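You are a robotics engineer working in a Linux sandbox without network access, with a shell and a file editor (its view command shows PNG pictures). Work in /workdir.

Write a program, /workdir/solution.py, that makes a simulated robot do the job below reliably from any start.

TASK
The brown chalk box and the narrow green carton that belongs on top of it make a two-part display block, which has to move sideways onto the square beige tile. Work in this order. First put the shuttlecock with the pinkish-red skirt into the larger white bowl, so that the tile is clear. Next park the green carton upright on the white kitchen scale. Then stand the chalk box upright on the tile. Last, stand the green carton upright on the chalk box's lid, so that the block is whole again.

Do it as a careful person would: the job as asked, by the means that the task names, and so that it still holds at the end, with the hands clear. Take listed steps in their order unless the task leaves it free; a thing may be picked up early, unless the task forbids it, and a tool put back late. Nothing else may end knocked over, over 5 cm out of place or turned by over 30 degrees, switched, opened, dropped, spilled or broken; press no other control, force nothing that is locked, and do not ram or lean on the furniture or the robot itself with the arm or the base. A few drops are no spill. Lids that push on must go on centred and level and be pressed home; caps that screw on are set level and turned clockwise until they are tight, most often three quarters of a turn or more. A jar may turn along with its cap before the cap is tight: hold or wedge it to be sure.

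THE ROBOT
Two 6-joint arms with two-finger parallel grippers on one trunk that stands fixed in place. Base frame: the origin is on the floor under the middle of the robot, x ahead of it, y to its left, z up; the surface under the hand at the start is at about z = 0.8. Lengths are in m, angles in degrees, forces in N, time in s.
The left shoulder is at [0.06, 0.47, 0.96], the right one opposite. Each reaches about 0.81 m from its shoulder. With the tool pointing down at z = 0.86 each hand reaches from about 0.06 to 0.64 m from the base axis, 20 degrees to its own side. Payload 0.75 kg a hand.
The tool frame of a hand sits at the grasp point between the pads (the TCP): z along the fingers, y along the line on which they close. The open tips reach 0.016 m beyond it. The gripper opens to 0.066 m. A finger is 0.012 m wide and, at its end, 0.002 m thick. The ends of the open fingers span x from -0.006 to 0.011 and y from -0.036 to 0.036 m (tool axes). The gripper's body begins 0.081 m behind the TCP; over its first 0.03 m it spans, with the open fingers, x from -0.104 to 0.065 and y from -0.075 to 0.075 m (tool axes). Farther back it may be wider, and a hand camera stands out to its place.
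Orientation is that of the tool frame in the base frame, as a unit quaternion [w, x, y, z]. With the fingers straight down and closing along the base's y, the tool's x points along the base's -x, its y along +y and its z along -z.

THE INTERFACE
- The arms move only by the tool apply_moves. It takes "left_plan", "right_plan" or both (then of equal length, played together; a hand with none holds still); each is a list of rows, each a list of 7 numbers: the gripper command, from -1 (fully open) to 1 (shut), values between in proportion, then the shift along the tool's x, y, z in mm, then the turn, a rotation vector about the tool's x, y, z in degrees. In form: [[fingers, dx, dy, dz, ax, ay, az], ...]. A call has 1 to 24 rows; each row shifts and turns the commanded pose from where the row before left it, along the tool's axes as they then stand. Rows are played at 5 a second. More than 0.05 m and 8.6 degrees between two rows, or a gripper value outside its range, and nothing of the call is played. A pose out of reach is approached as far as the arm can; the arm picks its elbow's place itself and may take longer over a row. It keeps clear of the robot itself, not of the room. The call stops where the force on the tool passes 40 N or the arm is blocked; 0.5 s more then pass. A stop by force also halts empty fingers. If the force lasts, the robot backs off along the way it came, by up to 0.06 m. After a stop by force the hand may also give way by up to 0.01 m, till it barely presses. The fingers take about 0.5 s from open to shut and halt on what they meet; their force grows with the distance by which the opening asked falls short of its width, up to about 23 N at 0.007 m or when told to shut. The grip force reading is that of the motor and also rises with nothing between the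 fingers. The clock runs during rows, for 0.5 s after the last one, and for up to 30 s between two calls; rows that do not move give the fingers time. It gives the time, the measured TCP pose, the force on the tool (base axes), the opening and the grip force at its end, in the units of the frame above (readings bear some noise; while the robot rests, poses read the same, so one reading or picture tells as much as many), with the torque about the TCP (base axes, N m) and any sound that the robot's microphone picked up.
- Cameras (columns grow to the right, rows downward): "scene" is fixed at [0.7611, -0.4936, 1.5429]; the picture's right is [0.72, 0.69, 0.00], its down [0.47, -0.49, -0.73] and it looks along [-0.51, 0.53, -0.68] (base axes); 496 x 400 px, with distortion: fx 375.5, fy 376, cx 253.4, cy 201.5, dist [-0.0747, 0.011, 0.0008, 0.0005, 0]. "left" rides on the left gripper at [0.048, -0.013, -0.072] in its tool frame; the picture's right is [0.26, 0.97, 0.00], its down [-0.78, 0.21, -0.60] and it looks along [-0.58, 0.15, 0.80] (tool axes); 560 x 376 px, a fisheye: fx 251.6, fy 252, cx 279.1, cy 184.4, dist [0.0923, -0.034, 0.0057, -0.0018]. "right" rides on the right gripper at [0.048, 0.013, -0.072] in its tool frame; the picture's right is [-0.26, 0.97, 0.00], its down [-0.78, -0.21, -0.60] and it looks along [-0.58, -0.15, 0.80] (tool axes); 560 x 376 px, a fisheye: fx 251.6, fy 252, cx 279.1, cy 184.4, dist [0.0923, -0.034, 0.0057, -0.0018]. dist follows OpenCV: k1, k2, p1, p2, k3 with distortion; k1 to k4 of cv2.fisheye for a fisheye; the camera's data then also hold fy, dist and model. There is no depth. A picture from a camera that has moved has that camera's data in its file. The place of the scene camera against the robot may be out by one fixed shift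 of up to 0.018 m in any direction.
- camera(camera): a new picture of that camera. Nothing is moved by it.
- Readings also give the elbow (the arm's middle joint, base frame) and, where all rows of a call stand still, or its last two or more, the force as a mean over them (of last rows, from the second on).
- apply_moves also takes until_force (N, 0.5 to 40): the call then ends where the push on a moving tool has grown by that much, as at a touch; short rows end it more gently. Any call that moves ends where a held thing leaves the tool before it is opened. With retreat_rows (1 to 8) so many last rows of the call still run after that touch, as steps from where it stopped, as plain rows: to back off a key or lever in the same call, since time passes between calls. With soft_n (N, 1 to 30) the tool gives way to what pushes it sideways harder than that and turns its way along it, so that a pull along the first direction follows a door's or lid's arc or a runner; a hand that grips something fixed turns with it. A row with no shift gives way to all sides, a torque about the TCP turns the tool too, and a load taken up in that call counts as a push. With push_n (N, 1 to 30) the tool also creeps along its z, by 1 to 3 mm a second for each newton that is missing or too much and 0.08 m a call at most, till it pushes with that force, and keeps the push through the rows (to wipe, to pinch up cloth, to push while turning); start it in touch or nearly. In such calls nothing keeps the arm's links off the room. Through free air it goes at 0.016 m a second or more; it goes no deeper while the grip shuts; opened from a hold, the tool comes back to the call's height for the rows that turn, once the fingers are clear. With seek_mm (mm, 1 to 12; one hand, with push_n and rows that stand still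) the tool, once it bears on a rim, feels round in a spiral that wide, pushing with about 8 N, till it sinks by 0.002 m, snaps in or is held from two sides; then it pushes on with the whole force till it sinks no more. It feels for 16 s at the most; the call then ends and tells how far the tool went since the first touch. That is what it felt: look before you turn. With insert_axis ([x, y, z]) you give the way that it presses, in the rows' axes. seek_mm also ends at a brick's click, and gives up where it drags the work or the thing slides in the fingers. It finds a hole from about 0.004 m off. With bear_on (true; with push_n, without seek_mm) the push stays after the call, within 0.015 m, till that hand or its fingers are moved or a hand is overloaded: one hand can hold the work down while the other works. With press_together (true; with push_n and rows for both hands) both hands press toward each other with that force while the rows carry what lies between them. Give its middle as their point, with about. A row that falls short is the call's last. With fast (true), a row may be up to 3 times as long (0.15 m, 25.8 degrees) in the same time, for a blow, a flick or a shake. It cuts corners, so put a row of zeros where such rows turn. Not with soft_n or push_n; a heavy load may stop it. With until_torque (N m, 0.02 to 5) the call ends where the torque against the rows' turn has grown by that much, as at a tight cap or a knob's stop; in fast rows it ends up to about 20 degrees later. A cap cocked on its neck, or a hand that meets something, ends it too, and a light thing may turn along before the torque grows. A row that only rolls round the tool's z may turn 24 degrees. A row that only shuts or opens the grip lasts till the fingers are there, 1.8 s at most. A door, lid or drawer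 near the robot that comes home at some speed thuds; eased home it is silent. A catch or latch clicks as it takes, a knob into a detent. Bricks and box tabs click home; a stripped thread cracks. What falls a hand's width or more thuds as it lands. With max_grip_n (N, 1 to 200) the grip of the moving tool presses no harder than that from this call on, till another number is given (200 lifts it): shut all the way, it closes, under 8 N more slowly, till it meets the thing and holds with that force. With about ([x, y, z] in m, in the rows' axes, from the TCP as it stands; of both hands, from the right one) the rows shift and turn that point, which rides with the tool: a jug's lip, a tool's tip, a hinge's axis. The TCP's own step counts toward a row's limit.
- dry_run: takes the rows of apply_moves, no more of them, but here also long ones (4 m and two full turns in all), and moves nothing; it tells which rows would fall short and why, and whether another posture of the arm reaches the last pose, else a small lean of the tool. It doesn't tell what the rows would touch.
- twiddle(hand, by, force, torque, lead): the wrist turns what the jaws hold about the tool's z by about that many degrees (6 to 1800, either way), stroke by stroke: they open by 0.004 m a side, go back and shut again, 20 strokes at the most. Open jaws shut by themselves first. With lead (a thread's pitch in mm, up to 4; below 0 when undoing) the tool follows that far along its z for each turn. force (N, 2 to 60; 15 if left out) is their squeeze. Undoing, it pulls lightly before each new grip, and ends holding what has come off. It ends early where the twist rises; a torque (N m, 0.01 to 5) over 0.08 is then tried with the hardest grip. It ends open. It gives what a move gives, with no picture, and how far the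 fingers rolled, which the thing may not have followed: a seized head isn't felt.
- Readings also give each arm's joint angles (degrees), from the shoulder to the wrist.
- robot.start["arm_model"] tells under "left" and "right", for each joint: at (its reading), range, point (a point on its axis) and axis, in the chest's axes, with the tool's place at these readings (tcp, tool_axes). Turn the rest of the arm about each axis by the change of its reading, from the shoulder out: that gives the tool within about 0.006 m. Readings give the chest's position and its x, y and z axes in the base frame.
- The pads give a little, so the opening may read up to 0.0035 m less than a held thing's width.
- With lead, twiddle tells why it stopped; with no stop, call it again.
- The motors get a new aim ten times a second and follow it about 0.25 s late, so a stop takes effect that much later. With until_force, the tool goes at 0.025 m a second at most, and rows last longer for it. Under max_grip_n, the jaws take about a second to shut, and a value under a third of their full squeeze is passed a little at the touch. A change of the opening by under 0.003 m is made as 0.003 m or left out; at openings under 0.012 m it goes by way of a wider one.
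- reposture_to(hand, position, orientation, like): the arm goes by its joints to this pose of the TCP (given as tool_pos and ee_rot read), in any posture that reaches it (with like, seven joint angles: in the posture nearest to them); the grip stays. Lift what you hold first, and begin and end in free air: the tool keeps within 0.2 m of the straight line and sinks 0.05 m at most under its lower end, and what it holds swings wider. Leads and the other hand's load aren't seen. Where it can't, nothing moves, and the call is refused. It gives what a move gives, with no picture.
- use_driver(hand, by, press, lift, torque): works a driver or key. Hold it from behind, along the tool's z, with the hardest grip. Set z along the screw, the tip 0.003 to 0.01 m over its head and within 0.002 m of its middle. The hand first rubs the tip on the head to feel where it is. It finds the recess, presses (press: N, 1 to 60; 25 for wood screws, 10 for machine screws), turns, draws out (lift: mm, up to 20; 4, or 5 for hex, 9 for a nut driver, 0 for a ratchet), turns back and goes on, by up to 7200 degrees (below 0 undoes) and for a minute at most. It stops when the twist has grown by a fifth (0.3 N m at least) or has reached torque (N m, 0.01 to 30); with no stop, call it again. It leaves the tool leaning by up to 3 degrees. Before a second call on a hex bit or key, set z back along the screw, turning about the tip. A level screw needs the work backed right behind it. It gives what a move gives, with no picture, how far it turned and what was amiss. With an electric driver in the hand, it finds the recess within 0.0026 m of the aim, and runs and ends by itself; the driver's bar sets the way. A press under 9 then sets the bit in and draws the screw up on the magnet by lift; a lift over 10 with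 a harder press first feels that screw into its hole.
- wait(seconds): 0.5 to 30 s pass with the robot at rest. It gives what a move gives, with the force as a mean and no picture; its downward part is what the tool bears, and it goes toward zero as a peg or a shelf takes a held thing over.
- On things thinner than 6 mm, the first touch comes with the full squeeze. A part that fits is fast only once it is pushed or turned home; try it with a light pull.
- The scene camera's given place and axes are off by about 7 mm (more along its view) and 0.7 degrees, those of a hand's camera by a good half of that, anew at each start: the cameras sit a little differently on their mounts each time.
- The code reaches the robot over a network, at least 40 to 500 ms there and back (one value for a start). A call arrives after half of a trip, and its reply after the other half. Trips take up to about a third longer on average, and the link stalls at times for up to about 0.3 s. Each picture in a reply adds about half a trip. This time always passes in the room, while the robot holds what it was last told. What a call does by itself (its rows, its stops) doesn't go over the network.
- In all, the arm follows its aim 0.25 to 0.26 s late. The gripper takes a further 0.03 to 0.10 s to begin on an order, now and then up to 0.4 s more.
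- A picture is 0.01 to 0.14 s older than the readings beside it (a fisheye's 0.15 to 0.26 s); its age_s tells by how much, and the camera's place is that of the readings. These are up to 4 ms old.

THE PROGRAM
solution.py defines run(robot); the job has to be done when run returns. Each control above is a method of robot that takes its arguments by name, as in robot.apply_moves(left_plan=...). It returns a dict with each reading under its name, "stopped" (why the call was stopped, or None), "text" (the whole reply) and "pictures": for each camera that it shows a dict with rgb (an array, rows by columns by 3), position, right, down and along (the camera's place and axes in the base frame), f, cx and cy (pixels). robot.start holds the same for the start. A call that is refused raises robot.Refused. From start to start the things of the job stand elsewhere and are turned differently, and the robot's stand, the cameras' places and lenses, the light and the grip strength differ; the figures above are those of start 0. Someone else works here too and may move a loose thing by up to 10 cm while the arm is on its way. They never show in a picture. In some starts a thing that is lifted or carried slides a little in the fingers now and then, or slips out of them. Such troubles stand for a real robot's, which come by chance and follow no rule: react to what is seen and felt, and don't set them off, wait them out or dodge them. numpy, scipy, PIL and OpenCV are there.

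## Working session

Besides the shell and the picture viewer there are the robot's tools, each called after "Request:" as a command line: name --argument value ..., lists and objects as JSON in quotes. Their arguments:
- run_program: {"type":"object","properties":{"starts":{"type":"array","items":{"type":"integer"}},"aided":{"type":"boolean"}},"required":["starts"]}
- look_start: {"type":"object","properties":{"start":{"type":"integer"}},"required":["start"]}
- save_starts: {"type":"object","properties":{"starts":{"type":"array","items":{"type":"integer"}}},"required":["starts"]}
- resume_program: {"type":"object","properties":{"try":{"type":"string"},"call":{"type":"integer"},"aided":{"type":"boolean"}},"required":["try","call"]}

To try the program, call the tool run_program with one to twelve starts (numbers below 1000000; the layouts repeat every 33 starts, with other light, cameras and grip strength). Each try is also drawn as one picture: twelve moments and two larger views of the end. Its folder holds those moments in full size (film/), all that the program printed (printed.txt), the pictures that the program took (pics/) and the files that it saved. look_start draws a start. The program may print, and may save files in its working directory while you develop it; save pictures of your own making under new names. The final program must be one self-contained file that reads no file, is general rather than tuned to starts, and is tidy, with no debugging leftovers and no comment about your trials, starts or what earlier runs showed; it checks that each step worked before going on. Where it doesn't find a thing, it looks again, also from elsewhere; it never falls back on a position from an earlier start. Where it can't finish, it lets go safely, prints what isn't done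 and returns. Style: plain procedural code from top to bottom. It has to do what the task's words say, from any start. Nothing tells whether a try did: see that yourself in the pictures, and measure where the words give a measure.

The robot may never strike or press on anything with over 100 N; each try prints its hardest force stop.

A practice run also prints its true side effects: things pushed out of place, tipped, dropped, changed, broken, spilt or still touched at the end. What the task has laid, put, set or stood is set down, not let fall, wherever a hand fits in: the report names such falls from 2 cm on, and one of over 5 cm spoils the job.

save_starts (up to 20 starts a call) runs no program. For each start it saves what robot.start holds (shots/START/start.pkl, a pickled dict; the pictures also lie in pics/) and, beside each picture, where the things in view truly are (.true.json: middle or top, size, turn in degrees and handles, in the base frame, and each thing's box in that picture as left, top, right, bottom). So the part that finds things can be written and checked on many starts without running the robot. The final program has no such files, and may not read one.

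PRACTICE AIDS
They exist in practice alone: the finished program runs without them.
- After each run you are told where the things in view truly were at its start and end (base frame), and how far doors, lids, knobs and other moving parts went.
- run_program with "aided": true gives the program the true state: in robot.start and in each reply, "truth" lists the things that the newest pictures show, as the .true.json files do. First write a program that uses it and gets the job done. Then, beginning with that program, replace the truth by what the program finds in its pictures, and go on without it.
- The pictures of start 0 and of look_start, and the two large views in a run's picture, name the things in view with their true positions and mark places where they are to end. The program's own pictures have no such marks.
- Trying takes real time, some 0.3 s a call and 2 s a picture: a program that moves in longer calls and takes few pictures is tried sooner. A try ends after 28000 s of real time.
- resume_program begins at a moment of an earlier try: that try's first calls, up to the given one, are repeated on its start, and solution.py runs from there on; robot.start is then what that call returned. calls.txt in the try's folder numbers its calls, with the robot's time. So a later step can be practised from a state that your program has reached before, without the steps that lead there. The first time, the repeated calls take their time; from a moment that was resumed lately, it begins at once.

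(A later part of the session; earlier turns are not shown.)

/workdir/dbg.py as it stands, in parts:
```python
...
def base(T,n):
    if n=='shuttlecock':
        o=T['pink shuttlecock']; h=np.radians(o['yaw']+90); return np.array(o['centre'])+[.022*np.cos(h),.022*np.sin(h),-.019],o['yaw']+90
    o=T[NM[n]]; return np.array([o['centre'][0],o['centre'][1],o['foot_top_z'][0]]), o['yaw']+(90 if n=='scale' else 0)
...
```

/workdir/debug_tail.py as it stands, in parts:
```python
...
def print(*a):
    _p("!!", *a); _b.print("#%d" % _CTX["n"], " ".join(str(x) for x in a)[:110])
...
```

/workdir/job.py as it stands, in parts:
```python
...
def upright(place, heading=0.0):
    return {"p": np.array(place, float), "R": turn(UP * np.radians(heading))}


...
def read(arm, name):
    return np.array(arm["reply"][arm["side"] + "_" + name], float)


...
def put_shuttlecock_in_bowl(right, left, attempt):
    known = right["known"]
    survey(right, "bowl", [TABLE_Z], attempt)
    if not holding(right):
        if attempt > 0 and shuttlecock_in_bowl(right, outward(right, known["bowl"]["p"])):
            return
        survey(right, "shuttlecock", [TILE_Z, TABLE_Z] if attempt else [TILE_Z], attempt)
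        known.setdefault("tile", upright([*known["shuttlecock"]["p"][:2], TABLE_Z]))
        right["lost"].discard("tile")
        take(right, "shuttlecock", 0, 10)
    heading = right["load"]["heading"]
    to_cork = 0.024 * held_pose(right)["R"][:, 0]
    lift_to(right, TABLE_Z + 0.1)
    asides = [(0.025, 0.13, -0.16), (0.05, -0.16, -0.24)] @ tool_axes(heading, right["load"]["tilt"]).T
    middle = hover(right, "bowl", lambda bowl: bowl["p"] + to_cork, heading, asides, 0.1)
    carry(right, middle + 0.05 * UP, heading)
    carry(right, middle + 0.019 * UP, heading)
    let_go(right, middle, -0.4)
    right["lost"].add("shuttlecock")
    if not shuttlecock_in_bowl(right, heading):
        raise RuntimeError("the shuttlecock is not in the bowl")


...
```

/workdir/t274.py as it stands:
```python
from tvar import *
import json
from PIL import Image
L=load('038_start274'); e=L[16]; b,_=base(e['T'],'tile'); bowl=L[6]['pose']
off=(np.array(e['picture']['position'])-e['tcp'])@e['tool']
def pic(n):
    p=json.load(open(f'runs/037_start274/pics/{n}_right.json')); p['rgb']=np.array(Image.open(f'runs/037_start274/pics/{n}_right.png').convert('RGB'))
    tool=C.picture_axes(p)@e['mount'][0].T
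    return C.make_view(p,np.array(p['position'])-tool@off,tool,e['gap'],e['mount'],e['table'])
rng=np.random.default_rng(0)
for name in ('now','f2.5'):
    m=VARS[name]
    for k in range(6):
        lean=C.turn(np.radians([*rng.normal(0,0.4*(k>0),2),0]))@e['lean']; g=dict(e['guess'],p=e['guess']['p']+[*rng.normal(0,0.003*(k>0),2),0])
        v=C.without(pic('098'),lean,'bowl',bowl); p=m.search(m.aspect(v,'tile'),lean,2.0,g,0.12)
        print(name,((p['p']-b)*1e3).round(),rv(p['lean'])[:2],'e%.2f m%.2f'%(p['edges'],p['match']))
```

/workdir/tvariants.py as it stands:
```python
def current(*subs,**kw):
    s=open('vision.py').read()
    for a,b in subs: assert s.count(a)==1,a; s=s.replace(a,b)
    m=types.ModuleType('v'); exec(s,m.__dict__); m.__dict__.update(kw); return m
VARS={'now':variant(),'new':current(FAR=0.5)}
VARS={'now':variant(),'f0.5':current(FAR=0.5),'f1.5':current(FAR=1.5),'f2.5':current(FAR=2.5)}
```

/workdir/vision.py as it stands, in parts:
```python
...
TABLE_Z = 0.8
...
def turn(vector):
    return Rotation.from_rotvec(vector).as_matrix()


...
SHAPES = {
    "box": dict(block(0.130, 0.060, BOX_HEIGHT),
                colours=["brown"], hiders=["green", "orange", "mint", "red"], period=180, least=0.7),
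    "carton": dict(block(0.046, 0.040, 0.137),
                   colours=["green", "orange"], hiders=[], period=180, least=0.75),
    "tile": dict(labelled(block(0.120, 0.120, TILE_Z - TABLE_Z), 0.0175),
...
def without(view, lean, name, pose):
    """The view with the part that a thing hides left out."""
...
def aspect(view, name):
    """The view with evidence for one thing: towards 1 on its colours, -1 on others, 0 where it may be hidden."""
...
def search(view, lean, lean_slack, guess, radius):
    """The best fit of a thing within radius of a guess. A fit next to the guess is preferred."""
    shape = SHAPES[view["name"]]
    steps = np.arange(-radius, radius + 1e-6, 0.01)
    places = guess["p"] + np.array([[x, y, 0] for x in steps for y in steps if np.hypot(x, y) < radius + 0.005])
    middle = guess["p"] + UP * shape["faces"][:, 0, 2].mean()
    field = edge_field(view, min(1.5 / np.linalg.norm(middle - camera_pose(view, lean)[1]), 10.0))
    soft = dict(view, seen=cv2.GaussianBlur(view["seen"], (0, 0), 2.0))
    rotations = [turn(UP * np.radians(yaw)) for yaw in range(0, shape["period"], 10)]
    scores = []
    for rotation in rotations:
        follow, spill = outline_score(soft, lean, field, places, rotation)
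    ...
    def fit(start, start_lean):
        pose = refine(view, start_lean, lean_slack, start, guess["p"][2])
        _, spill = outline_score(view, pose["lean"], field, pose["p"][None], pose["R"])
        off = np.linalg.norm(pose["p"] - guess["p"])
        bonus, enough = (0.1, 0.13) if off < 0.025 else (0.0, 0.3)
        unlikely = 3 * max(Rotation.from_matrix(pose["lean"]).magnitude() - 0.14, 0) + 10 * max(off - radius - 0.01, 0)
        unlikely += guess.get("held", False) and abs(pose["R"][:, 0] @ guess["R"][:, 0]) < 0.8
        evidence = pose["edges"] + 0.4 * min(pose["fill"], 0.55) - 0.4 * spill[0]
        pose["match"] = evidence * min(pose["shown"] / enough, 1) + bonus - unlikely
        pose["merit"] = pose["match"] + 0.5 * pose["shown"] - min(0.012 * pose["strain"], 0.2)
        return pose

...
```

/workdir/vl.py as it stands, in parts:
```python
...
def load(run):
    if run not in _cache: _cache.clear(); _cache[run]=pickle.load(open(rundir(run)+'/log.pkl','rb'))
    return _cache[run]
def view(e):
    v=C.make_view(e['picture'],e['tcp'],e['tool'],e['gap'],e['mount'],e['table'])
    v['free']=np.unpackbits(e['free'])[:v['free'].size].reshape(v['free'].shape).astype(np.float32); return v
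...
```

```bash
cd /workdir && python3 - <<'EOF'
s=open('vision.py').read()
def sub(a,b):
    global s
    assert s.count(a)==1,a; s=s.replace(a,b)
sub('''A fit next to the guess is preferred."""
    shape = SHAPES[view["name"]]
''','''A fit next to the guess is preferred, unless that is rough."""
    shape, rough, guess = SHAPES[view["name"]], guess.get("rough"), dict(guess, rough=False)
''')
sub('if off < 0.025 else (0.0, 0.3)','if off < 0.025 and not rough else (0.0, 0.3)')
open('vision.py','w').write(s)
s=open('job.py').read()
sub('''known.setdefault("tile", upright([*known["shuttlecock"]["p"][:2], TABLE_Z]))''','''known.setdefault("tile", dict(upright([*known["shuttlecock"]["p"][:2], TABLE_Z]), rough=True))''')
open('job.py','w').write(s)
EOF
awk 'length>120' vision.py job.py
sed -i "s/g=dict(e\['guess'\],p=/g=dict(e['guess'],rough=True,p=/" t274.py; python3 t274.py | tail -6
cat > tplace.py <<'EOF'
"""predicted placing error: replay first tile look, then the looks with the held box"""
from tvar import *
def one(run):
    L=load(run)
    if not L or 'side' not in L[0] or 'free' not in L[0]: return []
    idx=[i for i,e in enumerate(L) if e['name']=='tile']
    held=[i for i,e in enumerate(L) if e['name']=='box' and e['guess'].get('held') and e['ok'] and i+1 in idx]
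    if not held: return []
    j=held[-1]; firsts=[i for i in idx if L[i]['slack']>1 and L[i]['radius']<0.2 and np.linalg.norm(L[i]['tcp']-L[j]['tcp'])<0.002 and i<j]
    if not firsts: return []
    i=firsts[0]; e=L[i]; bowl=[x['pose'] for x in L[:i] if x['name']=='bowl' and x['ok']]
    try: tb,_=base(L[j]['T'],'tile'); bb,_=base(L[j]['T'],'box'); t0,_=base(e['T'],'tile')
    except KeyError: return []
    if np.linalg.norm(t0-tb)>0.003: return []
    mask=lambda v,lean: C.without(v,lean,'bowl',bowl[-1]) if bowl else v
    out=[]; rng=np.random.default_rng(sum(map(ord,run))); v0,v1,v2=view(e),view(L[j]),view(L[j+1])
    for rep in range(int(os.environ.get('N',1))):
        lean=C.turn(np.radians([*rng.normal(0,1.0*(rep>0),2),0]))@e['lean']
        g=dict(C.upright(e['guess']['p']+[*rng.normal(0,0.015*(rep>0),2),0],90*rng.integers(4)),rough=True); res=[]
        for m in VARS.values():
            p=m.search(m.aspect(mask(v0,lean),'tile'),lean,2.0,g,0.12)
            q=L[j]['pose']; d=p['lean']@q['lean'].T; c=L[j]['tcp']
            b=m.search(m.aspect(v1,'box'),p['lean'],0.3,dict(p=c+d@(q['p']-c),R=q['R'],held=True),0.02)
            t=m.search(m.aspect(mask(v2,p['lean']),'tile'),p['lean'],0.3,p,0.12)
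            if t['match']<0.97: t=p
            res.append([*(((t['p']-tb)-(b['p']-bb))*1e3),p['match'],p['edges']])
        out.append((f'{run}:{i}/{rep}',np.array(res)))
    return out
runs=[os.path.basename(d) for a in sys.argv[1:] for d in sorted(glob.glob(f'/workdir/runs/{a}*')) if os.path.exists(d+'/log.pkl')]
R=sum(Pool(2).map(one,runs,1),[]); pickle.dump(R,open('tplace.pkl','wb')); A=np.array([r[1] for r in R])
for k,name in enumerate(VARS):
    ok=A[:,k,3]>0.97; a=A[ok,k]; d=np.hypot(a[:,0],a[:,1])
    print(name,len(A),'accepted',ok.sum(),'mean',a[:,:3].mean(0),'sd',a[:,:3].std(0),'med %.1f p95 %.1f max %.1f'%(np.median(d),np.percentile(d,95),d.max()))
    for i in np.flatnonzero(ok)[np.argsort(-d)][:7]: print('   ',R[i][0],A[i,k,:3].round(),A[i,k,3:].round(2).tolist())
EOF
echo "VARS={'now':variant(),'new':current()}" >> tvariants.py
(N=3 python3 tplace.py 012 013 014 015 016 017 018 019 02 03 > tplace.out 2>&1; echo finished >> tplace.out) & for i in $(seq 53); do grep -q finished tplace.out && break; sleep 10; done; cat tplace.out
```

```text
f2.5 [-9.  3. -2.] [0.  1.1] e0.91 m1.11
f2.5 [-10.   3.  -2.] [0.  1.2] e0.92 m1.12
f2.5 [-9.  3. -2.] [0.  1.2] e0.92 m1.12
f2.5 [-10.   3.  -2.] [-0.   1.3] e0.91 m1.11
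f2.5 [-10.   3.  -2.] [-0.   1.3] e0.92 m1.12
f2.5 [-9.  3. -2.] [0.1 1.1] e0.92 m1.12
now 78 accepted 77 mean [-2.2 -0.4 -4.7] sd [9.2 2.3 2.8] med 1.4 p95 9.3 max 46.4
    016_start75:25/0 [-46.  -2.  -3.] [1.21, 0.89]
    016_start75:25/2 [-46.  -2.  -3.] [1.22, 0.9]
    016_start75:25/1 [-46.  -2.  -3.] [1.11, 0.89]
    038_start274:18/1 [ 14.  13. -17.] [1.01, 0.69]
    024_start92:32/0 [-7. -0. -9.] [1.3, 0.98]
    024_start92:32/2 [-7. -0. -9.] [1.3, 0.98]
    024_start92:32/1 [-7.  0. -9.] [1.2, 0.98]
new 78 accepted 78 mean [-1.  -0.4 -4.6] sd [1.5 1.8 2.3] med 1.8 p95 4.8 max 6.9
    024_start92:32/0 [-7. -0. -9.] [1.2, 0.98]
    024_start92:32/1 [-7.  0. -9.] [1.2, 0.98]
    024_start92:32/2 [-7.  0. -9.] [1.2, 0.98]
    035_start248:45/1 [ 0. -6. -2.] [1.04, 0.82]
    035_start248:45/2 [ 0. -5.  0.] [1.01, 0.79]
    014_start46:17/1 [-3. -3. -4.] [1.21, 0.99]
    014_start46:17/2 [-3. -3. -4.] [1.21, 0.99]
finished
```

```bash
cd /workdir && ls && md5sum solution.py final_037.py && cat build.sh && wc -l vision.py job.py
```

```text
asides.py
asides2.py
build.sh
core.py
dbg.py
debug_tail.py
e1.py
e2.py
e3.py
e4.py
e5.py
e6.py
e7.py
estat.py
ev.py
ex.py
ex2.py
ex3.py
ex4.py
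ex5.py
ex6.py
ex7.py
exp1.py
fin.py
final_020.py
final_026.py
final_032.py
final_037.py
geo.py
inject.py
inject2.py
inject3.py
inject4.py
inject7.py
job.py
job_013.py
job_020.py
job_026.py
job_032.py
job_035.py
job_037.py
k2.py
kin.py
lg.sh
m221a.png
m221b.png
m221c.png
m248.png
m248b.png
m259.png
m274.png
mont.py
mont_032.png
mont_033.png
neg.py
neg2.py
o1.txt
o2.txt
occ.py
old_aided.py
pics
probe.py
probe2.py
probe3.py
probe4.py
probe5.py
probe6.py
rect.py
rp.py
runs
shots
slides.py
solution.py
sstat.py
st.py
start0
summ.py
t1.py
t2.py
t274.py
t3.py
tplace.out
tplace.pkl
tplace.py
trep.py
tshow.py
tstat.py
tsur.py
tvar.out
tvar.pkl
tvar.py
tvariants.py
v
var.pkl
var.py
variants.py
vision.py
vision_013.py
vision_020.py
vision_026.py
vision_032.py
vision_037.py
vision_v1.py
vl.py
vlog.py
zoom.py
fb655b970de89493c5b2be06b635b0ea  solution.py
fb655b970de89493c5b2be06b635b0ea  final_037.py
#!/bin/bash
cd /workdir
cat vision.py job.py > core.py
if [ "$1" = final ]; then cp core.py solution.py; else cat core.py debug_tail.py > solution.py; fi
python3 -c "import solution" && wc -l solution.py
  418 vision.py
  513 job.py
  931 total
```

```bash
cd /workdir && diff vision_037.py vision.py; diff job_037.py job.py
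```

```text
104a105,113
> def labelled(body, width):
>     """A block with a label along one edge of its top. Of its faces, only the label tells by its colour."""
>     length, breadth, height = body["size"]
>     label = solid(rectangle(width, breadth), [(0, 1), (1e-4, 1)], shift=((width - length) / 2, 0, height))
>     return dict(body, edges=np.vstack([body["edges"], label["edges"][label["edges"][:, 0, 2] > height]]),
>                 faces=np.vstack([body["faces"], label["faces"]]),
>                 telling=np.repeat([0, length / width], [len(body["faces"]), len(label["faces"])]))
> 
> 
117,118c126,127
<     "tile": dict(block(0.120, 0.120, TILE_Z - TABLE_Z),
<                  colours=["table", "white"], hiders=["red", "brown"], period=90, least=0.97),
---
>     "tile": dict(labelled(block(0.120, 0.120, TILE_Z - TABLE_Z), 0.0175),
>                  colours=["white"], hiders=["red"], period=360, least=0.97),
223a233,234
>     if name == "tile":
>         seen = np.clip(3 * seen, -1, 1)  # an over-exposed label counts in full
268,269c279,280
<     faces = SHAPES[view["name"]]["faces"]
<     points, normals = np.float32(np.moveaxis(faces @ rotation.T @ axes, 1, 0))
---
>     shape = SHAPES[view["name"]]
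>     points, normals = np.float32(np.moveaxis(shape["faces"] @ rotation.T @ axes, 1, 0))
274,275c285,287
<     floor = np.where((unit(faces[:, 1])[:, 2] > 0.9) & (view["name"] in ("box", "carton")), -0.1, -1)
<     return (areas * np.maximum(sample(view["seen"], at), floor)).sum(1), (areas * sample(view["free"], at)).sum(1)
---
>     floor = np.where((unit(shape["faces"][:, 1])[:, 2] > 0.9) & (view["name"] in ("box", "carton")), -0.1, -1)
>     evidence = np.maximum(sample(view["seen"], at), floor) * shape.get("telling", 1)
>     return (areas * evidence).sum(1), (areas * sample(view["free"], at)).sum(1)
294c306
<     spill *= "table" not in shape["colours"]
---
>     spill *= "telling" not in shape
322c334
<     by_colour = outline[:, None] & ("table" not in shape["colours"])
---
>     by_colour = outline[:, None] & ("telling" not in shape)
367,368c379,380
<     """The best fit of a thing within radius of a guess. A fit next to the guess is preferred."""
<     shape = SHAPES[view["name"]]
---
>     """The best fit of a thing within radius of a guess. A fit next to the guess is preferred, unless that is rough."""
>     shape, rough, guess = SHAPES[view["name"]], guess.get("rough"), dict(guess, rough=False)
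385c397
<         bonus, enough = (0.1, 0.13) if off < 0.025 else (0.0, 0.3)
---
>         bonus, enough = (0.1, 0.13) if off < 0.025 and not rough else (0.0, 0.3)
418c418
<         known.setdefault("tile", upright([*known["shuttlecock"]["p"][:2], TABLE_Z]))
---
>         known.setdefault("tile", dict(upright([*known["shuttlecock"]["p"][:2], TABLE_Z]), rough=True))
```

```bash
cd /workdir && ./build.sh && cat debug_tail.py | head -80
```

```text
994 solution.py


# ---- DEBUG (not part of the final program) ----
import pickle as _pickle, copy as _copy, traceback as _tb, builtins as _b
np.set_printoptions(precision=1, suppress=True, linewidth=200)
_LOG, _T, _CTX, _LINES = [], {}, {"step": ""}, []
_NM = {"box": "chalk box", "carton": "gel carton", "tile": "swatch tile", "scale": "kitchen scale", "bowl": "mixing bowl", "shuttlecock": "pink shuttlecock"}
def _p(*a): _LINES.append(" ".join(str(x) for x in a))
def print(*a):
    _p("!!", *a); _b.print("#%d" % _CTX["n"], " ".join(str(x) for x in a)[:110])
def _i(v): return "[" + " ".join("%d" % round(x) for x in v) + "]"
def _note(r):
    for t in r.get("truth") or []:
        if "centre" in t and "yaw" in t:
            old = _T.get(t["name"])
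            if old is not None and t["name"] in _NM.values() and np.linalg.norm(np.subtract(old["centre"], t["centre"])) > 0.0025:
                _CTX["true"] = _CTX.get("true", "") + " {%s %s %.0f/%d}" % (t["name"].split()[-1][:6], _i(np.array(t["centre"]) * 1e3), t["yaw"], t["tilt"])
                if np.linalg.norm(np.subtract(old["centre"], t["centre"])) > 0.015 and _CTX.get("load") != t["name"]: print("JUMP", t["name"], old["centre"], old["yaw"], "->", t["centre"], t["yaw"], "tilt", t["tilt"])
            _T[t["name"]] = t
def _base(n):
    o = _T.get(_NM[n])
    if o is None: return None
    if n == "shuttlecock":
        return np.array(o["centre"]) + 0.022 * direction(o["yaw"] + 103) - 0.019 * UP, o["yaw"] + 103
    return np.array([*o["centre"][:2], o["foot_top_z"][0]]), o["yaw"] + (90 if n == "scale" else 0)
def _show(n, pose):
    b = _base(n)
    err = "" if b is None else "err %s %.0f" % (_i((pose["p"] - b[0]) * 1e3), nearest(bearing(pose["R"][:, 0]) - b[1], 0, SHAPES[n]["period"]))
    return "%s %s %.0f/%.0f e%.2f f%.2f sh%.2f m%.2f %s" % (n, _i(pose["p"] * 1e3), bearing(pose["R"][:, 0]), np.degrees(np.arccos(min(1, pose["R"][2, 2]))), pose["edges"], pose["fill"], pose["shown"], pose["match"], err)
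_move, _look, _find, _search, _run = move, look, find, search, run
def move(arm, shift, *a, **k):
    _CTX["load"] = arm["load"] and _NM[arm["load"]["name"]]
    try: _move(arm, shift, *a, **k)
    finally:
        _p(" mv", arm["side"][0], "#%d" % _CTX["n"], _i(shift * 1e3), "->", _i(read(arm, "tool_pos") * 1e3), "F", _i(read(arm, "wrist_force")), "g%.1f" % (1e3 * read(arm, "finger_gap")), "J", _i(read(arm, "joint angles")[3:]), "N%.0f" % read(arm, "grasp_force"), _CTX.pop("true", ""))
def look(arm):
    v = _look(arm)
    _CTX["look"] = {"side": arm["side"], "n": _CTX["n"], "picture": v["picture"], "tcp": v["tcp"], "tool": v["axes"] @ arm["mount"][0].T, "gap": float(read(arm, "finger_gap")), "mount": arm["mount"], "table": arm["table"], "T": dict(_T)}
    return v
def search(view, lean, slack, guess, radius):
    pose = _search(view, lean, slack, guess, radius)
    if _CTX["pose"] is None or pose["merit"] > _CTX["pose"]["merit"]: _CTX["pose"], _CTX["guess"] = pose, guess
    return pose
def find(arm, view, name, guesses, radius, slack, *more):
    lean, _CTX["pose"] = arm["lean"], None
    pose = _find(arm, view, name, guesses, radius, slack, *more)
    guess = _CTX["guess"]
    _LOG.append(dict(_CTX["look"], name=name, guess=guess, radius=radius, slack=slack, lean=lean, pose=_CTX["pose"], ok=pose is not None, free=np.packbits(view["free"] > 0.5)))
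    _p("FIND", len(_LOG) - 1, arm["side"][0], "r%.2f" % radius, "lean", Rotation.from_matrix(_CTX["pose"]["lean"]).as_rotvec(degrees=True)[:2], _show(name, _CTX["pose"]), "" if pose else "REJECTED")
    return pose
class _Proxy:
    def __init__(self, robot): self._r = robot; self.start = robot.start; self.Refused = robot.Refused; _CTX["n"] = 0; _note(robot.start)
    def __getattr__(self, name):
        def call(**k):
            r = getattr(self._r, name)(**k); _CTX["n"] += 1; _note(r)
            extra = [l for l in r.get("text", "").split("\n") if l and not l.startswith(("t:", "left_", "right_", "chest", "truth", "left joints allow", "right joints allow", "stops so far"))]
            if extra and name != "camera": _p("   TEXT", " | ".join(extra)[:200])
            return r
        return call
def run(robot):
    try: _run(_Proxy(robot))
    finally:
        _pickle.dump(_LOG, open("log.pkl", "wb")); open("log.txt", "w").write("\n".join(_LINES) + "\n")
```

```bash
cd /workdir && cat vision.py
```

```text
"""Clear the tile and move the two-part display block onto it.

The right hand puts the shuttlecock into the bowl and then serves as a camera; the left hand moves carton and box.
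Things are found by fitting their shapes to the colours and edges in the hand cameras' pictures. Each fit also tells
how the hand truly leans from its readings.
"""
import cv2
import numpy as np
from scipy.spatial.transform import Rotation

UP = np.array([0.0, 0.0, 1.0])
TABLE_Z = 0.8
TILE_Z = TABLE_Z + 0.012
SCALE_Z = TABLE_Z + 0.018
BOX_HEIGHT = 0.118
OPENING = 0.066
SHOULDERS = {"left": [0.06, 0.47, 0.96], "right": [0.06, -0.47, 0.96]}
WRIST = 0.2  # from the wrist to the grasp point
EASY_REACH, FULL_REACH = 0.545, 0.578  # from the shoulder to the wrist
GRIP_FORCE = 15
ATTEMPTS = 4
SLIDE = 0.075  # room kept under a carried thing, which may slide down in the fingers
PARKING_ANGLE = -45  # the hand's heading over the scale, from the line that leads out from the shoulder

# Tool position, heading, tilt and the middle of the table area that is searched from there.
VIEWPOINTS = {
    "left": [([0.18, 0.24, 1.2], -15, 15, [0.40, 0.22]), ([0.24, 0.10, 1.17], -25, 15, [0.40, 0.03]),
             ([0.26, 0.42, 1.15], -25, 15, [0.42, 0.33])],
    "right": [([0.20, -0.18, 1.17], 15, 15, [0.38, -0.17]), ([0.24, -0.11, 1.14], 30, 15, [0.39, 0.0]),
              ([0.28, -0.36, 1.12], 25, 10, [0.40, -0.30])],
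}

# height: of the grip above the base; depth: below the top; short: of the middle, so that the hand's camera clears it;
# widths: of a good grip; play: sideways error allowed before the fingers go down; period: of the headings that serve;
# stations: places to look from, behind and above the top.
GRASPS = {
    "shuttlecock": {"height": 0.023, "depth": 0.012, "short": 0.0, "widths": (0.02, 0.04), "play": 0.008, "period": 180,
                    "stations": [(0.03, 0.115), (0.005, 0.045)]},
    "carton": {"height": 0.082, "depth": 0.055, "short": 0.0, "widths": (0.033, 0.05), "play": 0.005, "period": 90,
               "stations": [(0.10, 0.07), (0.04, 0.05), (0.015, 0.033)]},
    "box": {"height": 0.076, "depth": 0.042, "short": 0.007, "widths": (0.053, 0.063), "play": 0.0011, "period": 180,
            "stations": [(0.09, 0.095), (0.007, 0.07), (0.007, 0.047), (0.007, 0.027)]},
}

CAMERA_ON_HAND = {"left": [0.048, -0.013, -0.0725], "right": [0.048, 0.013, -0.0725]}
# Outline of one open finger in tool axes: outer edge, tip, inner edge.
FINGER = np.array([[13.0, 45.9, -8.0], [8.0, 35.4, 16.8], [8.0, 33.0, 16.8],
                   [-1.7, 33.0, 16.8], [-15.0, 36.7, -20.0]]) / 1000

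# Log(red / green) and log(blue / green) of each material, less those of the table.
COLOURS = {"table": (0.02, -0.01), "brown": (0.08, -0.23), "green": (-0.19, -0.13),
           "white": (-0.15, 0.12), "mint": (-0.28, 0.07), "orange": (0.15, -0.7), "red": (0.7, 0.25)}


def turn(vector):
    return Rotation.from_rotvec(vector).as_matrix()


def unit(v):
    return v / (np.linalg.norm(v, axis=-1, keepdims=True) + 1e-12)


def rectangle(length, width, radius=0.0):
    angles = np.radians([0, 30, 60, 90] if radius else [45])
    points = []
    for k, (sx, sy) in enumerate([(1, 1), (-1, 1), (-1, -1), (1, -1)]):
        for a in angles + k * np.pi / 2:
            points.append([sx * (length / 2 - radius) + radius * np.cos(a),
                           sy * (width / 2 - radius) + radius * np.sin(a), 0.0])
    return np.array(points)


def solid(outline, profile, rotation=np.eye(3), shift=(0, 0, 0)):
    """Samples of a solid made of rings: the outline, scaled, at each (height, scale) of the profile.

    edges holds point, direction and both face normals; faces holds point and normal times area.
    """
    profile = [(profile[0][0], 1e-3)] + profile + [(profile[-1][0], 1e-3)]
    rings = np.array([outline * scale + height * UP for height, scale in profile])
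    following = np.roll(rings, -1, 1)
    normals = unit(np.cross(following[1:] - rings[:-1], rings[1:] - following[:-1]))
    edges, faces = [], []
    for k, i in np.ndindex(normals.shape[:2]):
        a, b, c, d, normal = rings[k, i], following[k, i], rings[k + 1, i], following[k + 1, i], normals[k, i]
        for start, end, other in [(a, c, normals[k, i - 1]), (a, b, normals[max(k - 1, 0), i])]:
            if normal @ other < 0.999:
                count = max(1, round(np.linalg.norm(end - start) / 0.004))
                edges += [(start + (end - start) * (j + 0.5) / count, unit(end - start), normal, other)
                          for j in range(count)]
        m, n = (int(np.ceil(np.linalg.norm(e) / 0.05)) for e in (b + d - a - c, c + d - a - b))
        for s, t in (np.array(list(np.ndindex(2 * m, n))) + 0.5) / [2 * m, n]:
            p, q = a + (b - a) * s, c + (d - c) * s
            area = np.linalg.norm(np.cross((b - a) * (1 - t) + (d - c) * t, q - p)) / (2 * m * n)
            faces.append((p + (q - p) * t, normal * area))
    edges, faces = np.array(edges) @ rotation.T, np.array(faces) @ rotation.T
    edges[:, 0] += shift
    faces[:, 0] += shift
    return {"edges": edges, "faces": faces, "creases": len(outline) == 4}


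def block(length, width, height, radius=0.0):
    return dict(solid(rectangle(length, width, radius), [(0, 1), (height, 1)]), size=(length, width, height))


def labelled(body, width):
    """A block with a label along one edge of its top. Of its faces, only the label tells by its colour."""
    length, breadth, height = body["size"]
    label = solid(rectangle(width, breadth), [(0, 1), (1e-4, 1)], shift=((width - length) / 2, 0, height))
    return dict(body, edges=np.vstack([body["edges"], label["edges"][label["edges"][:, 0, 2] > height]]),
                faces=np.vstack([body["faces"], label["faces"]]),
                telling=np.repeat([0, length / width], [len(body["faces"]), len(label["faces"])]))


def circle(count):
    angles = np.arange(count) * 2 * np.pi / count
    return np.stack([np.cos(angles), np.sin(angles), 0 * angles], 1)


# Each origin is the middle of the base; the shuttlecock's lies under its cork, with x towards the tip.
# colours: its own; hiders: those of things that may be in front of it; period: of its symmetry; least: fit accepted.
SHAPES = {
    "box": dict(block(0.130, 0.060, BOX_HEIGHT),
                colours=["brown"], hiders=["green", "orange", "mint", "red"], period=180, least=0.7),
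    "carton": dict(block(0.046, 0.040, 0.137),
                   colours=["green", "orange"], hiders=[], period=180, least=0.75),
    "tile": dict(labelled(block(0.120, 0.120, TILE_Z - TABLE_Z), 0.0175),
                 colours=["white"], hiders=["red"], period=360, least=0.97),
    "scale": dict(block(0.220, 0.170, SCALE_Z - TABLE_Z, 0.018),
                  colours=["white"], hiders=["brown", "green"], period=180, least=0.7),
    "bowl": dict(solid(circle(24), [(0, 0.034), (0.015, 0.051), (0.04, 0.066), (0.068, 0.075)]),
                 colours=["white"], hiders=["red"], period=1, least=0.85),
    "shuttlecock": dict(solid(circle(16), [(-0.069, 0.0265), (-0.0105, 0.013), (-0.01, 0.0165), (0.009, 0.0165),
                                           (0.017, 0.0143), (0.023, 0.008), (0.025, 0.002)],
                              turn([0, np.radians(95), 0]), (0, 0, 0.0175)),
                        colours=["red"], hiders=[], period=360, least=0.75),
}


def pixels(picture, points):
    """Fisheye projection of points given in the camera's axes."""
    x, y, z = np.moveaxis(points, -1, 0)
    radius = np.hypot(x, y) + 1e-9
    angle = np.arctan2(radius, z)
    k1, k2, k3, k4 = (float(k) for k in picture["dist"])
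    a2 = angle * angle
    scale = angle * (1 + a2 * (k1 + a2 * (k2 + a2 * (k3 + a2 * k4)))) / radius
    scale = np.where(angle < 1.3, scale, 10 / radius)
    return np.stack([picture["f"] * x * scale + picture["cx"], picture["fy"] * y * scale + picture["cy"]], -1)


def sample(image, at):
    """Image values at sub-pixel places, zero outside."""
    count = at.size // 2
    values = cv2.remap(image, np.resize(np.float32(at), (count // 200 + 1, 200, 2)), None, cv2.INTER_LINEAR)
    return values.reshape(-1, *image.shape[2:])[:count].reshape(at.shape[:-1] + image.shape[2:])


def chroma(logs):
    return np.dstack([logs[..., 0] - logs[..., 1], logs[..., 2] - logs[..., 1]])


def table_colour(picture):
    smooth = cv2.GaussianBlur(picture["rgb"].astype(np.float32), (0, 0), 1.0)
    tint = chroma(np.log(smooth + 15))
    beige = ((smooth[..., 0] > 120) & (smooth[..., 0] < 248) & (np.abs(tint[..., 0] - 0.2) < 0.16)
             & (np.abs(tint[..., 1] + 0.16) < 0.16))
    return np.median(tint[beige], 0)


def materials(rgb, table):
    """Per-pixel share of each material, allowing for channels that are over-exposed."""
    logs = np.log(cv2.GaussianBlur(rgb.astype(np.float32), (0, 0), 0.8) + 15)
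    tint, full = chroma(logs), np.float32(np.log(268))
    weights = {}
    for name, colour in COLOURS.items():
        u, v = np.float32(table + colour)
        green = logs[..., 2] - v
        expected = chroma(np.minimum(np.dstack([green + u, green, logs[..., 2]]), full))
        spread = {"red": 0.16, "orange": 0.08}.get(name, 0.045)
        weights[name] = (1 + (((tint - expected) / spread) ** 2).sum(2) / 4) ** -3
    light = logs.max(2)
    weights["white"] *= 2 * np.clip((light - np.log(125)) / 0.4, 0, 1)
    lit = np.clip((light - np.log(50)) / 0.3, 0, 1)
    return {name: w * lit for name, w in weights.items()}


def finger_mask(picture, axes, place, gap):
    """One where neither the hand's own fingers nor the lens rim are in the way."""
    rows, columns = np.indices(picture["rgb"].shape[:2])
    free = (np.hypot(columns - picture["cx"], rows - picture["cy"]) < 280).astype(np.uint8)
    root = [FINGER[1] + 3.0 * (FINGER[0] - FINGER[1]), [-0.02, 0.09, -0.05], FINGER[3] + 2.3 * (FINGER[4] - FINGER[3])]
    ring = np.vstack([FINGER[3:0:-1], root]) - [0, (OPENING - gap) / 2, 0]
    ring = np.concatenate([np.linspace(a, b, 12) for a, b in zip(ring, np.roll(ring, -1, 0))])
    for side in (1, -1):
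        cv2.fillPoly(free, [np.int32(pixels(picture, (ring * [1, side, 1] - place) @ axes))], 0)
    return cv2.erode(free, np.ones((5, 5), np.uint8), borderValue=0).astype(np.float32)


def make_view(picture, tcp, tool, gap, mount, table):
    """A hand picture with all that the fits need. mount: the camera's axes and place on the hand."""
    axes, place = mount
    smooth = cv2.GaussianBlur(picture["rgb"].astype(np.float32), (0, 0), 0.6)
    roots = np.sqrt(smooth + 10)
    contrast = np.dstack([roots.mean(2), 3 * (roots[..., 0] - roots[..., 1]), 3 * (roots[..., 2] - roots[..., 1])])
    return {"picture": picture, "tcp": tcp, "axes": tool @ axes, "offset": tool @ place, "contrast": contrast,
            "glare": np.float32(smooth[..., 1] > 250), "share": materials(picture["rgb"], table),
            "free": finger_mask(picture, axes, place, gap)}


def camera_pose(view, lean):
    return lean @ view["axes"], view["tcp"] + lean @ view["offset"]


def without(view, lean, name, pose):
    """The view with the part that a thing hides left out."""
    axes, eye = camera_pose(view, lean)
    at = pixels(view["picture"], (SHAPES[name]["edges"][:, 0] @ pose["R"].T + pose["p"] - eye) @ axes)
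    hull, free = cv2.convexHull(np.int32(at)), view["free"].copy()
    cv2.fillPoly(free, [hull], 0)
    cv2.polylines(free, [hull], True, 0, 7)
    return dict(view, free=free)


def aspect(view, name):
    """The view with evidence for one thing: towards 1 on its colours, -1 on others, 0 where it may be hidden."""
    shape, share = SHAPES[name], dict(view["share"])
    if name == "carton":
        share["brown"] = np.maximum(share["brown"] - share["green"], 0)  # the two look alike when over-exposed
    own, hiders, rest = (np.max([share[c] for c in names] + [0 * view["free"]], 0) for names in
                         (shape["colours"], shape["hiders"], set(COLOURS) - {*shape["colours"], *shape["hiders"]}))
    rest += 0.004
    seen = (own - rest) / (own + rest + np.maximum(hiders - np.maximum(own, rest), 0))
    if name == "tile":
        seen = np.clip(3 * seen, -1, 1)  # an over-exposed label counts in full
    if name == "shuttlecock":
        seen = cv2.morphologyEx(seen, cv2.MORPH_CLOSE, cv2.getStructuringElement(cv2.MORPH_ELLIPSE, (13, 13)))
    return dict(view, name=name, seen=seen * view["free"])


def find_mount(picture, axes, place):
    """The camera's true place on the hand, from the outline of the open fingers."""
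    bright = cv2.GaussianBlur(picture["rgb"].max(2).astype(np.float32), (0, 0), 0.7)
    points, ahead = [], []
    for side in (1, -1):
        corners = FINGER * [1, side, 1]
        for i, first, last, count in [(0, 0.1, 0.85, 12), (2, 0.25, 0.75, 6), (3, 0.05, 0.7, 12)]:
            points += [corners[i] + s * (corners[i + 1] - corners[i]) for s in np.linspace(first, last, count)]
            ahead += [0.001 * side * unit(corners[i + 1] - corners[i])] * count
    points, ahead = np.array(points), np.array(ahead)
    at = pixels(picture, (points - place) @ axes)
    normals = unit(pixels(picture, (points + ahead - place) @ axes) - at)[:, ::-1] * [-1, 1]
    grid = np.stack(np.meshgrid(*[np.arange(-6, 7)] * 3), -1).reshape(-1, 3)
    for spacing, width in [(0.002, 4.0), (0.0005, 1.5), (0.00012, 0.7)]:
        places = place + spacing * grid
        at = pixels(picture, (points - places[:, None]) @ axes)
        steps = sample(bright, at + width * normals) - sample(bright, at - width * normals)
        place = places[np.sqrt(steps.clip(0)).sum(1).argmax()]
    return place


def edge_field(view, blur):
    """Sharp edges as doubled-angle vectors of their normals, spread over blur pixels."""
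    smooth = cv2.GaussianBlur(view["contrast"], (0, 0), 0.9)
    smooth -= cv2.GaussianBlur(smooth, (0, 0), 4.0)
    gx, gy = (cv2.Sobel(smooth, cv2.CV_32F, dx, 1 - dx) / 8 for dx in (1, 0))
    field = np.dstack([(gx * gx - gy * gy).sum(2), 2 * (gx * gy).sum(2)])
    power = np.linalg.norm(field, axis=2)
    field *= (view["free"] / (cv2.dilate(power, np.ones((9, 9), np.uint8)) + 0.012))[..., None]
    field = cv2.GaussianBlur(field, (0, 0), blur) * blur
    return field / np.maximum(np.linalg.norm(field, axis=2, keepdims=True), 1)


def coverage(view, lean, places, rotation):
    """For each place: the mean evidence within the thing's outline there, and the share of it in view.

    Glare may take the colour from a lid, so there it hardly counts against the thing.
    """
    axes, eye = camera_pose(view, lean)
    shape = SHAPES[view["name"]]
    points, normals = np.float32(np.moveaxis(shape["faces"] @ rotation.T @ axes, 1, 0))
    rays = np.float32((places - eye) @ axes)[:, None] + points
    areas = np.maximum(-np.einsum("pij,ij->pi", rays, normals), 0) / np.einsum("pij,pij->pi", rays, rays) ** 1.5
    areas /= areas.sum(1, keepdims=True) + 1e-9
    at = pixels(view["picture"], rays)
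    floor = np.where((unit(shape["faces"][:, 1])[:, 2] > 0.9) & (view["name"] in ("box", "carton")), -0.1, -1)
    evidence = np.maximum(sample(view["seen"], at), floor) * shape.get("telling", 1)
    return (areas * evidence).sum(1), (areas * sample(view["free"], at)).sum(1)


def outline_score(view, lean, field, places, rotation):
    """For each place: how well the picture's edges follow the thing's outline, and how much of its colour spills."""
    axes, eye = camera_pose(view, lean)
    shape = SHAPES[view["name"]]
    edges = shape["edges"][::len(shape["edges"]) // 110 + 1]
    points, along, first, second = np.float32(np.moveaxis(edges @ rotation.T @ axes, 1, 0))
    rays = np.float32((places - eye) @ axes)[:, None] + points
    outline = np.einsum("pij,ij->pi", rays, first) * np.einsum("pij,ij->pi", rays, second) < 0
    place, edge = np.nonzero(outline)
    at = pixels(view["picture"], rays[outline])
    tx, ty = unit(pixels(view["picture"], rays[outline] + 0.002 * along[edge]) - at).T
    found = sample(field, at)
    follow = found[:, 0] * (ty * ty - tx * tx) - found[:, 1] * 2 * tx * ty
    away = unit(np.cross(rays[outline], along[edge]))
    away *= np.sign((away * (first + second)[edge]).sum(1, keepdims=True))
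    spill = sample(view["seen"], pixels(view["picture"], unit(rays[outline]) + 0.025 * away)).clip(0)
    spill *= "telling" not in shape
    return (np.bincount(place, values, len(places)) / (outline.sum(1) + 1) for values in (follow, spill))


def match_edges(view, lean, place, rotation, reach):
    """Seek the picture's edges within reach pixels of the thing's visible edges."""
    axes, eye = camera_pose(view, lean)
    shape = SHAPES[view["name"]]
    points, along, first, second = np.moveaxis(shape["edges"] @ rotation.T, 1, 0)
    points = points + place
    facing = np.array([(unit(eye - points) * n).sum(1) for n in (first, second)])
    outline = (facing.max(0) > 0) & (facing.min(0) < 0.04)
    keep = outline | ((facing.min(0) > 0.15) & shape["creases"])
    at = pixels(view["picture"], (points - eye) @ axes)
    keep &= sample(view["free"], at) > 0.99
    if keep.sum() < 5:
        return None
    points, along, at, outline, away = points[keep], along[keep], at[keep], outline[keep], (first + second)[keep]
    slopes = np.stack([pixels(view["picture"], (points + 1e-5 * e - eye) @ axes) - at for e in np.eye(3)], 2) / 1e-5
    tangents = unit(np.einsum("nij,nj->ni", slopes, along))
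    normals = tangents[:, ::-1] * [1, -1]
    normals *= np.sign(np.einsum("ni,nij,nj->n", normals, slopes, away))[:, None]
    offsets = np.arange(-reach - 3, reach + 3.1, 0.5)
    lines = at[:, None] + normals[:, None] * offsets[:, None]
    profile = np.mean([sample(view["contrast"], lines + s * tangents[:, None]) for s in (-2, 0, 2)], 0)
    inside, free = sample(view["seen"], lines), sample(view["free"], lines)
    step = np.linalg.norm(profile[:, 8:-4] - profile[:, 4:-8], axis=2)
    step *= np.minimum(free[:, :-12], free[:, 12:]) > 0.99
    by_colour = outline[:, None] & ("telling" not in shape)
    floor = 0.25 + 0.3 * sample(view["glare"], lines[:, :-12])
    strength = np.sqrt(step) * np.where(by_colour, np.clip((inside[:, :-12] - inside[:, 12:]) / 2, floor, 1), 0.6)
    offsets = offsets[6:-6]
    peak = np.zeros(step.shape, bool)
    peak[:, 1:-1] = (step[:, 1:-1] >= step[:, :-2]) & (step[:, 1:-1] > step[:, 2:]) & (step[:, 1:-1] > 0.15)
    best = np.argmax(strength * peak * np.exp(-0.5 * (offsets / reach) ** 2), 1).clip(1, len(offsets) - 2)
    rows = np.arange(len(best))
    before, top, after = (step[rows, best + k] for k in (-1, 0, 1))
    miss = offsets[best] + 0.25 * (before - after) / np.minimum(before - 2 * top + after, -1e-6) * peak[rows, best]
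    trust = np.minimum(strength[rows, best] / 0.6, 1) * peak[rows, best]
    blank = profile[..., 0].min(1) > np.sqrt(255)
    return points, np.einsum("ni,nij->nj", normals, slopes), miss, trust, blank


def refine(view, lean, lean_slack, pose, level):
    """Fit a pose and the hand's lean to the picture's edges.

    A pose has a place p and axes R. It keeps upright and near the level, less strictly if it is held.
    """
    place, axes, fitted, edges, strain = pose["p"], pose["R"], lean, 0.0, 0.0
    lift, tilt = (0.012, 0.06) if pose.get("held") else (0.005, 0.002)
    stiffness = np.array([np.radians(lean_slack)] * 3 + [0.03, 0.03, lift, tilt, tilt, 0.3]) ** -2
    for reach in (12, 12, 8, 8, 5, 5, 3, 3, 2):
        found = match_edges(view, fitted, place, axes, reach)
        if found is None:
            break
        points, slopes, miss, trust, blank = found
        rates = np.hstack([-np.cross(points - view["tcp"], slopes), slopes, np.cross(points - place, slopes)])
        weights = trust / (1 + (2.5 * miss / reach) ** 2) / max(1.5, reach / 2) ** 2
        drift = [*Rotation.from_matrix(fitted @ lean.T).as_rotvec(), 0, 0, place[2] - level, *np.cross(UP, axes[:, 2])]
        change = np.linalg.solve(rates.T @ (rates * weights[:, None]) + np.diag(stiffness),
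                                 rates.T @ (weights * miss) - stiffness * drift)
        fitted, place, axes = turn(change[:3]) @ fitted, place + change[3:6], turn(change[6:]) @ axes
        edges = float(np.mean(np.maximum(trust * (np.abs(miss) < 1.3), 0.5 * blank)))
        strain = float(stiffness @ np.square(drift))
    fill, shown = (float(value[0]) for value in coverage(view, fitted, place[None], axes))
    return dict(pose, p=place, R=axes, lean=fitted, shown=shown, edges=edges, strain=strain, fill=fill / (shown + 1e-6))


def fittest(poses):
    return max(poses, key=lambda pose: pose["merit"])


def search(view, lean, lean_slack, guess, radius):
    """The best fit of a thing within radius of a guess. A fit next to the guess is preferred, unless that is rough."""
    shape, rough, guess = SHAPES[view["name"]], guess.get("rough"), dict(guess, rough=False)
    steps = np.arange(-radius, radius + 1e-6, 0.01)
    places = guess["p"] + np.array([[x, y, 0] for x in steps for y in steps if np.hypot(x, y) < radius + 0.005])
    middle = guess["p"] + UP * shape["faces"][:, 0, 2].mean()
    field = edge_field(view, min(1.5 / np.linalg.norm(middle - camera_pose(view, lean)[1]), 10.0))
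    soft = dict(view, seen=cv2.GaussianBlur(view["seen"], (0, 0), 2.0))
    rotations = [turn(UP * np.radians(yaw)) for yaw in range(0, shape["period"], 10)]
    scores = []
    for rotation in rotations:
        follow, spill = outline_score(soft, lean, field, places, rotation)
        scores.append(coverage(soft, lean, places, rotation)[0] + follow - 0.6 * spill)
    scores = np.array(scores)

    def fit(start, start_lean):
        pose = refine(view, start_lean, lean_slack, start, guess["p"][2])
        _, spill = outline_score(view, pose["lean"], field, pose["p"][None], pose["R"])
        off = np.linalg.norm(pose["p"] - guess["p"])
        bonus, enough = (0.1, 0.13) if off < 0.025 and not rough else (0.0, 0.3)
        unlikely = 3 * max(Rotation.from_matrix(pose["lean"]).magnitude() - 0.14, 0) + 10 * max(off - radius - 0.01, 0)
        unlikely += guess.get("held", False) and abs(pose["R"][:, 0] @ guess["R"][:, 0]) < 0.8
        evidence = pose["edges"] + 0.4 * min(pose["fill"], 0.55) - 0.4 * spill[0]
        pose["match"] = evidence * min(pose["shown"] / enough, 1) + bonus - unlikely
        pose["merit"] = pose["match"] + 0.5 * pose["shown"] - min(0.012 * pose["strain"], 0.2)
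        return pose

    fits = [fit(guess, lean)]
    for _ in range(10):
        k, i = np.unravel_index(scores.argmax(), scores.shape)
        fits.append(fit(dict(guess, p=places[i], R=rotations[k]), lean))
        scores[np.ix_(np.arange(k - 1, k + 2) % len(scores), np.linalg.norm(places - places[i], axis=1) < 0.016)] = -9
    best = fittest(fits)
    fits += [fit(dict(best, R=turn(UP * np.radians(yaw)) @ best["R"]), best["lean"]) for yaw in (-12, 0, 12, 90)]
    best = fittest(fits)
    sight = unit(best["p"] + UP * shape["faces"][:, 0, 2].max() - camera_pose(view, best["lean"])[1])
    fits += [fit(dict(best, p=best["p"] + depth * sight), best["lean"]) for depth in (-0.02, -0.01, 0.01, 0.02)]
    for ring in (0.024 * circle(8), 0.012 * circle(4)):
        best = fittest(fits)
        fits += [fit(dict(best, p=best["p"] + way), lean) for way in ring @ best["R"].T]
    return fittest(fits)
```

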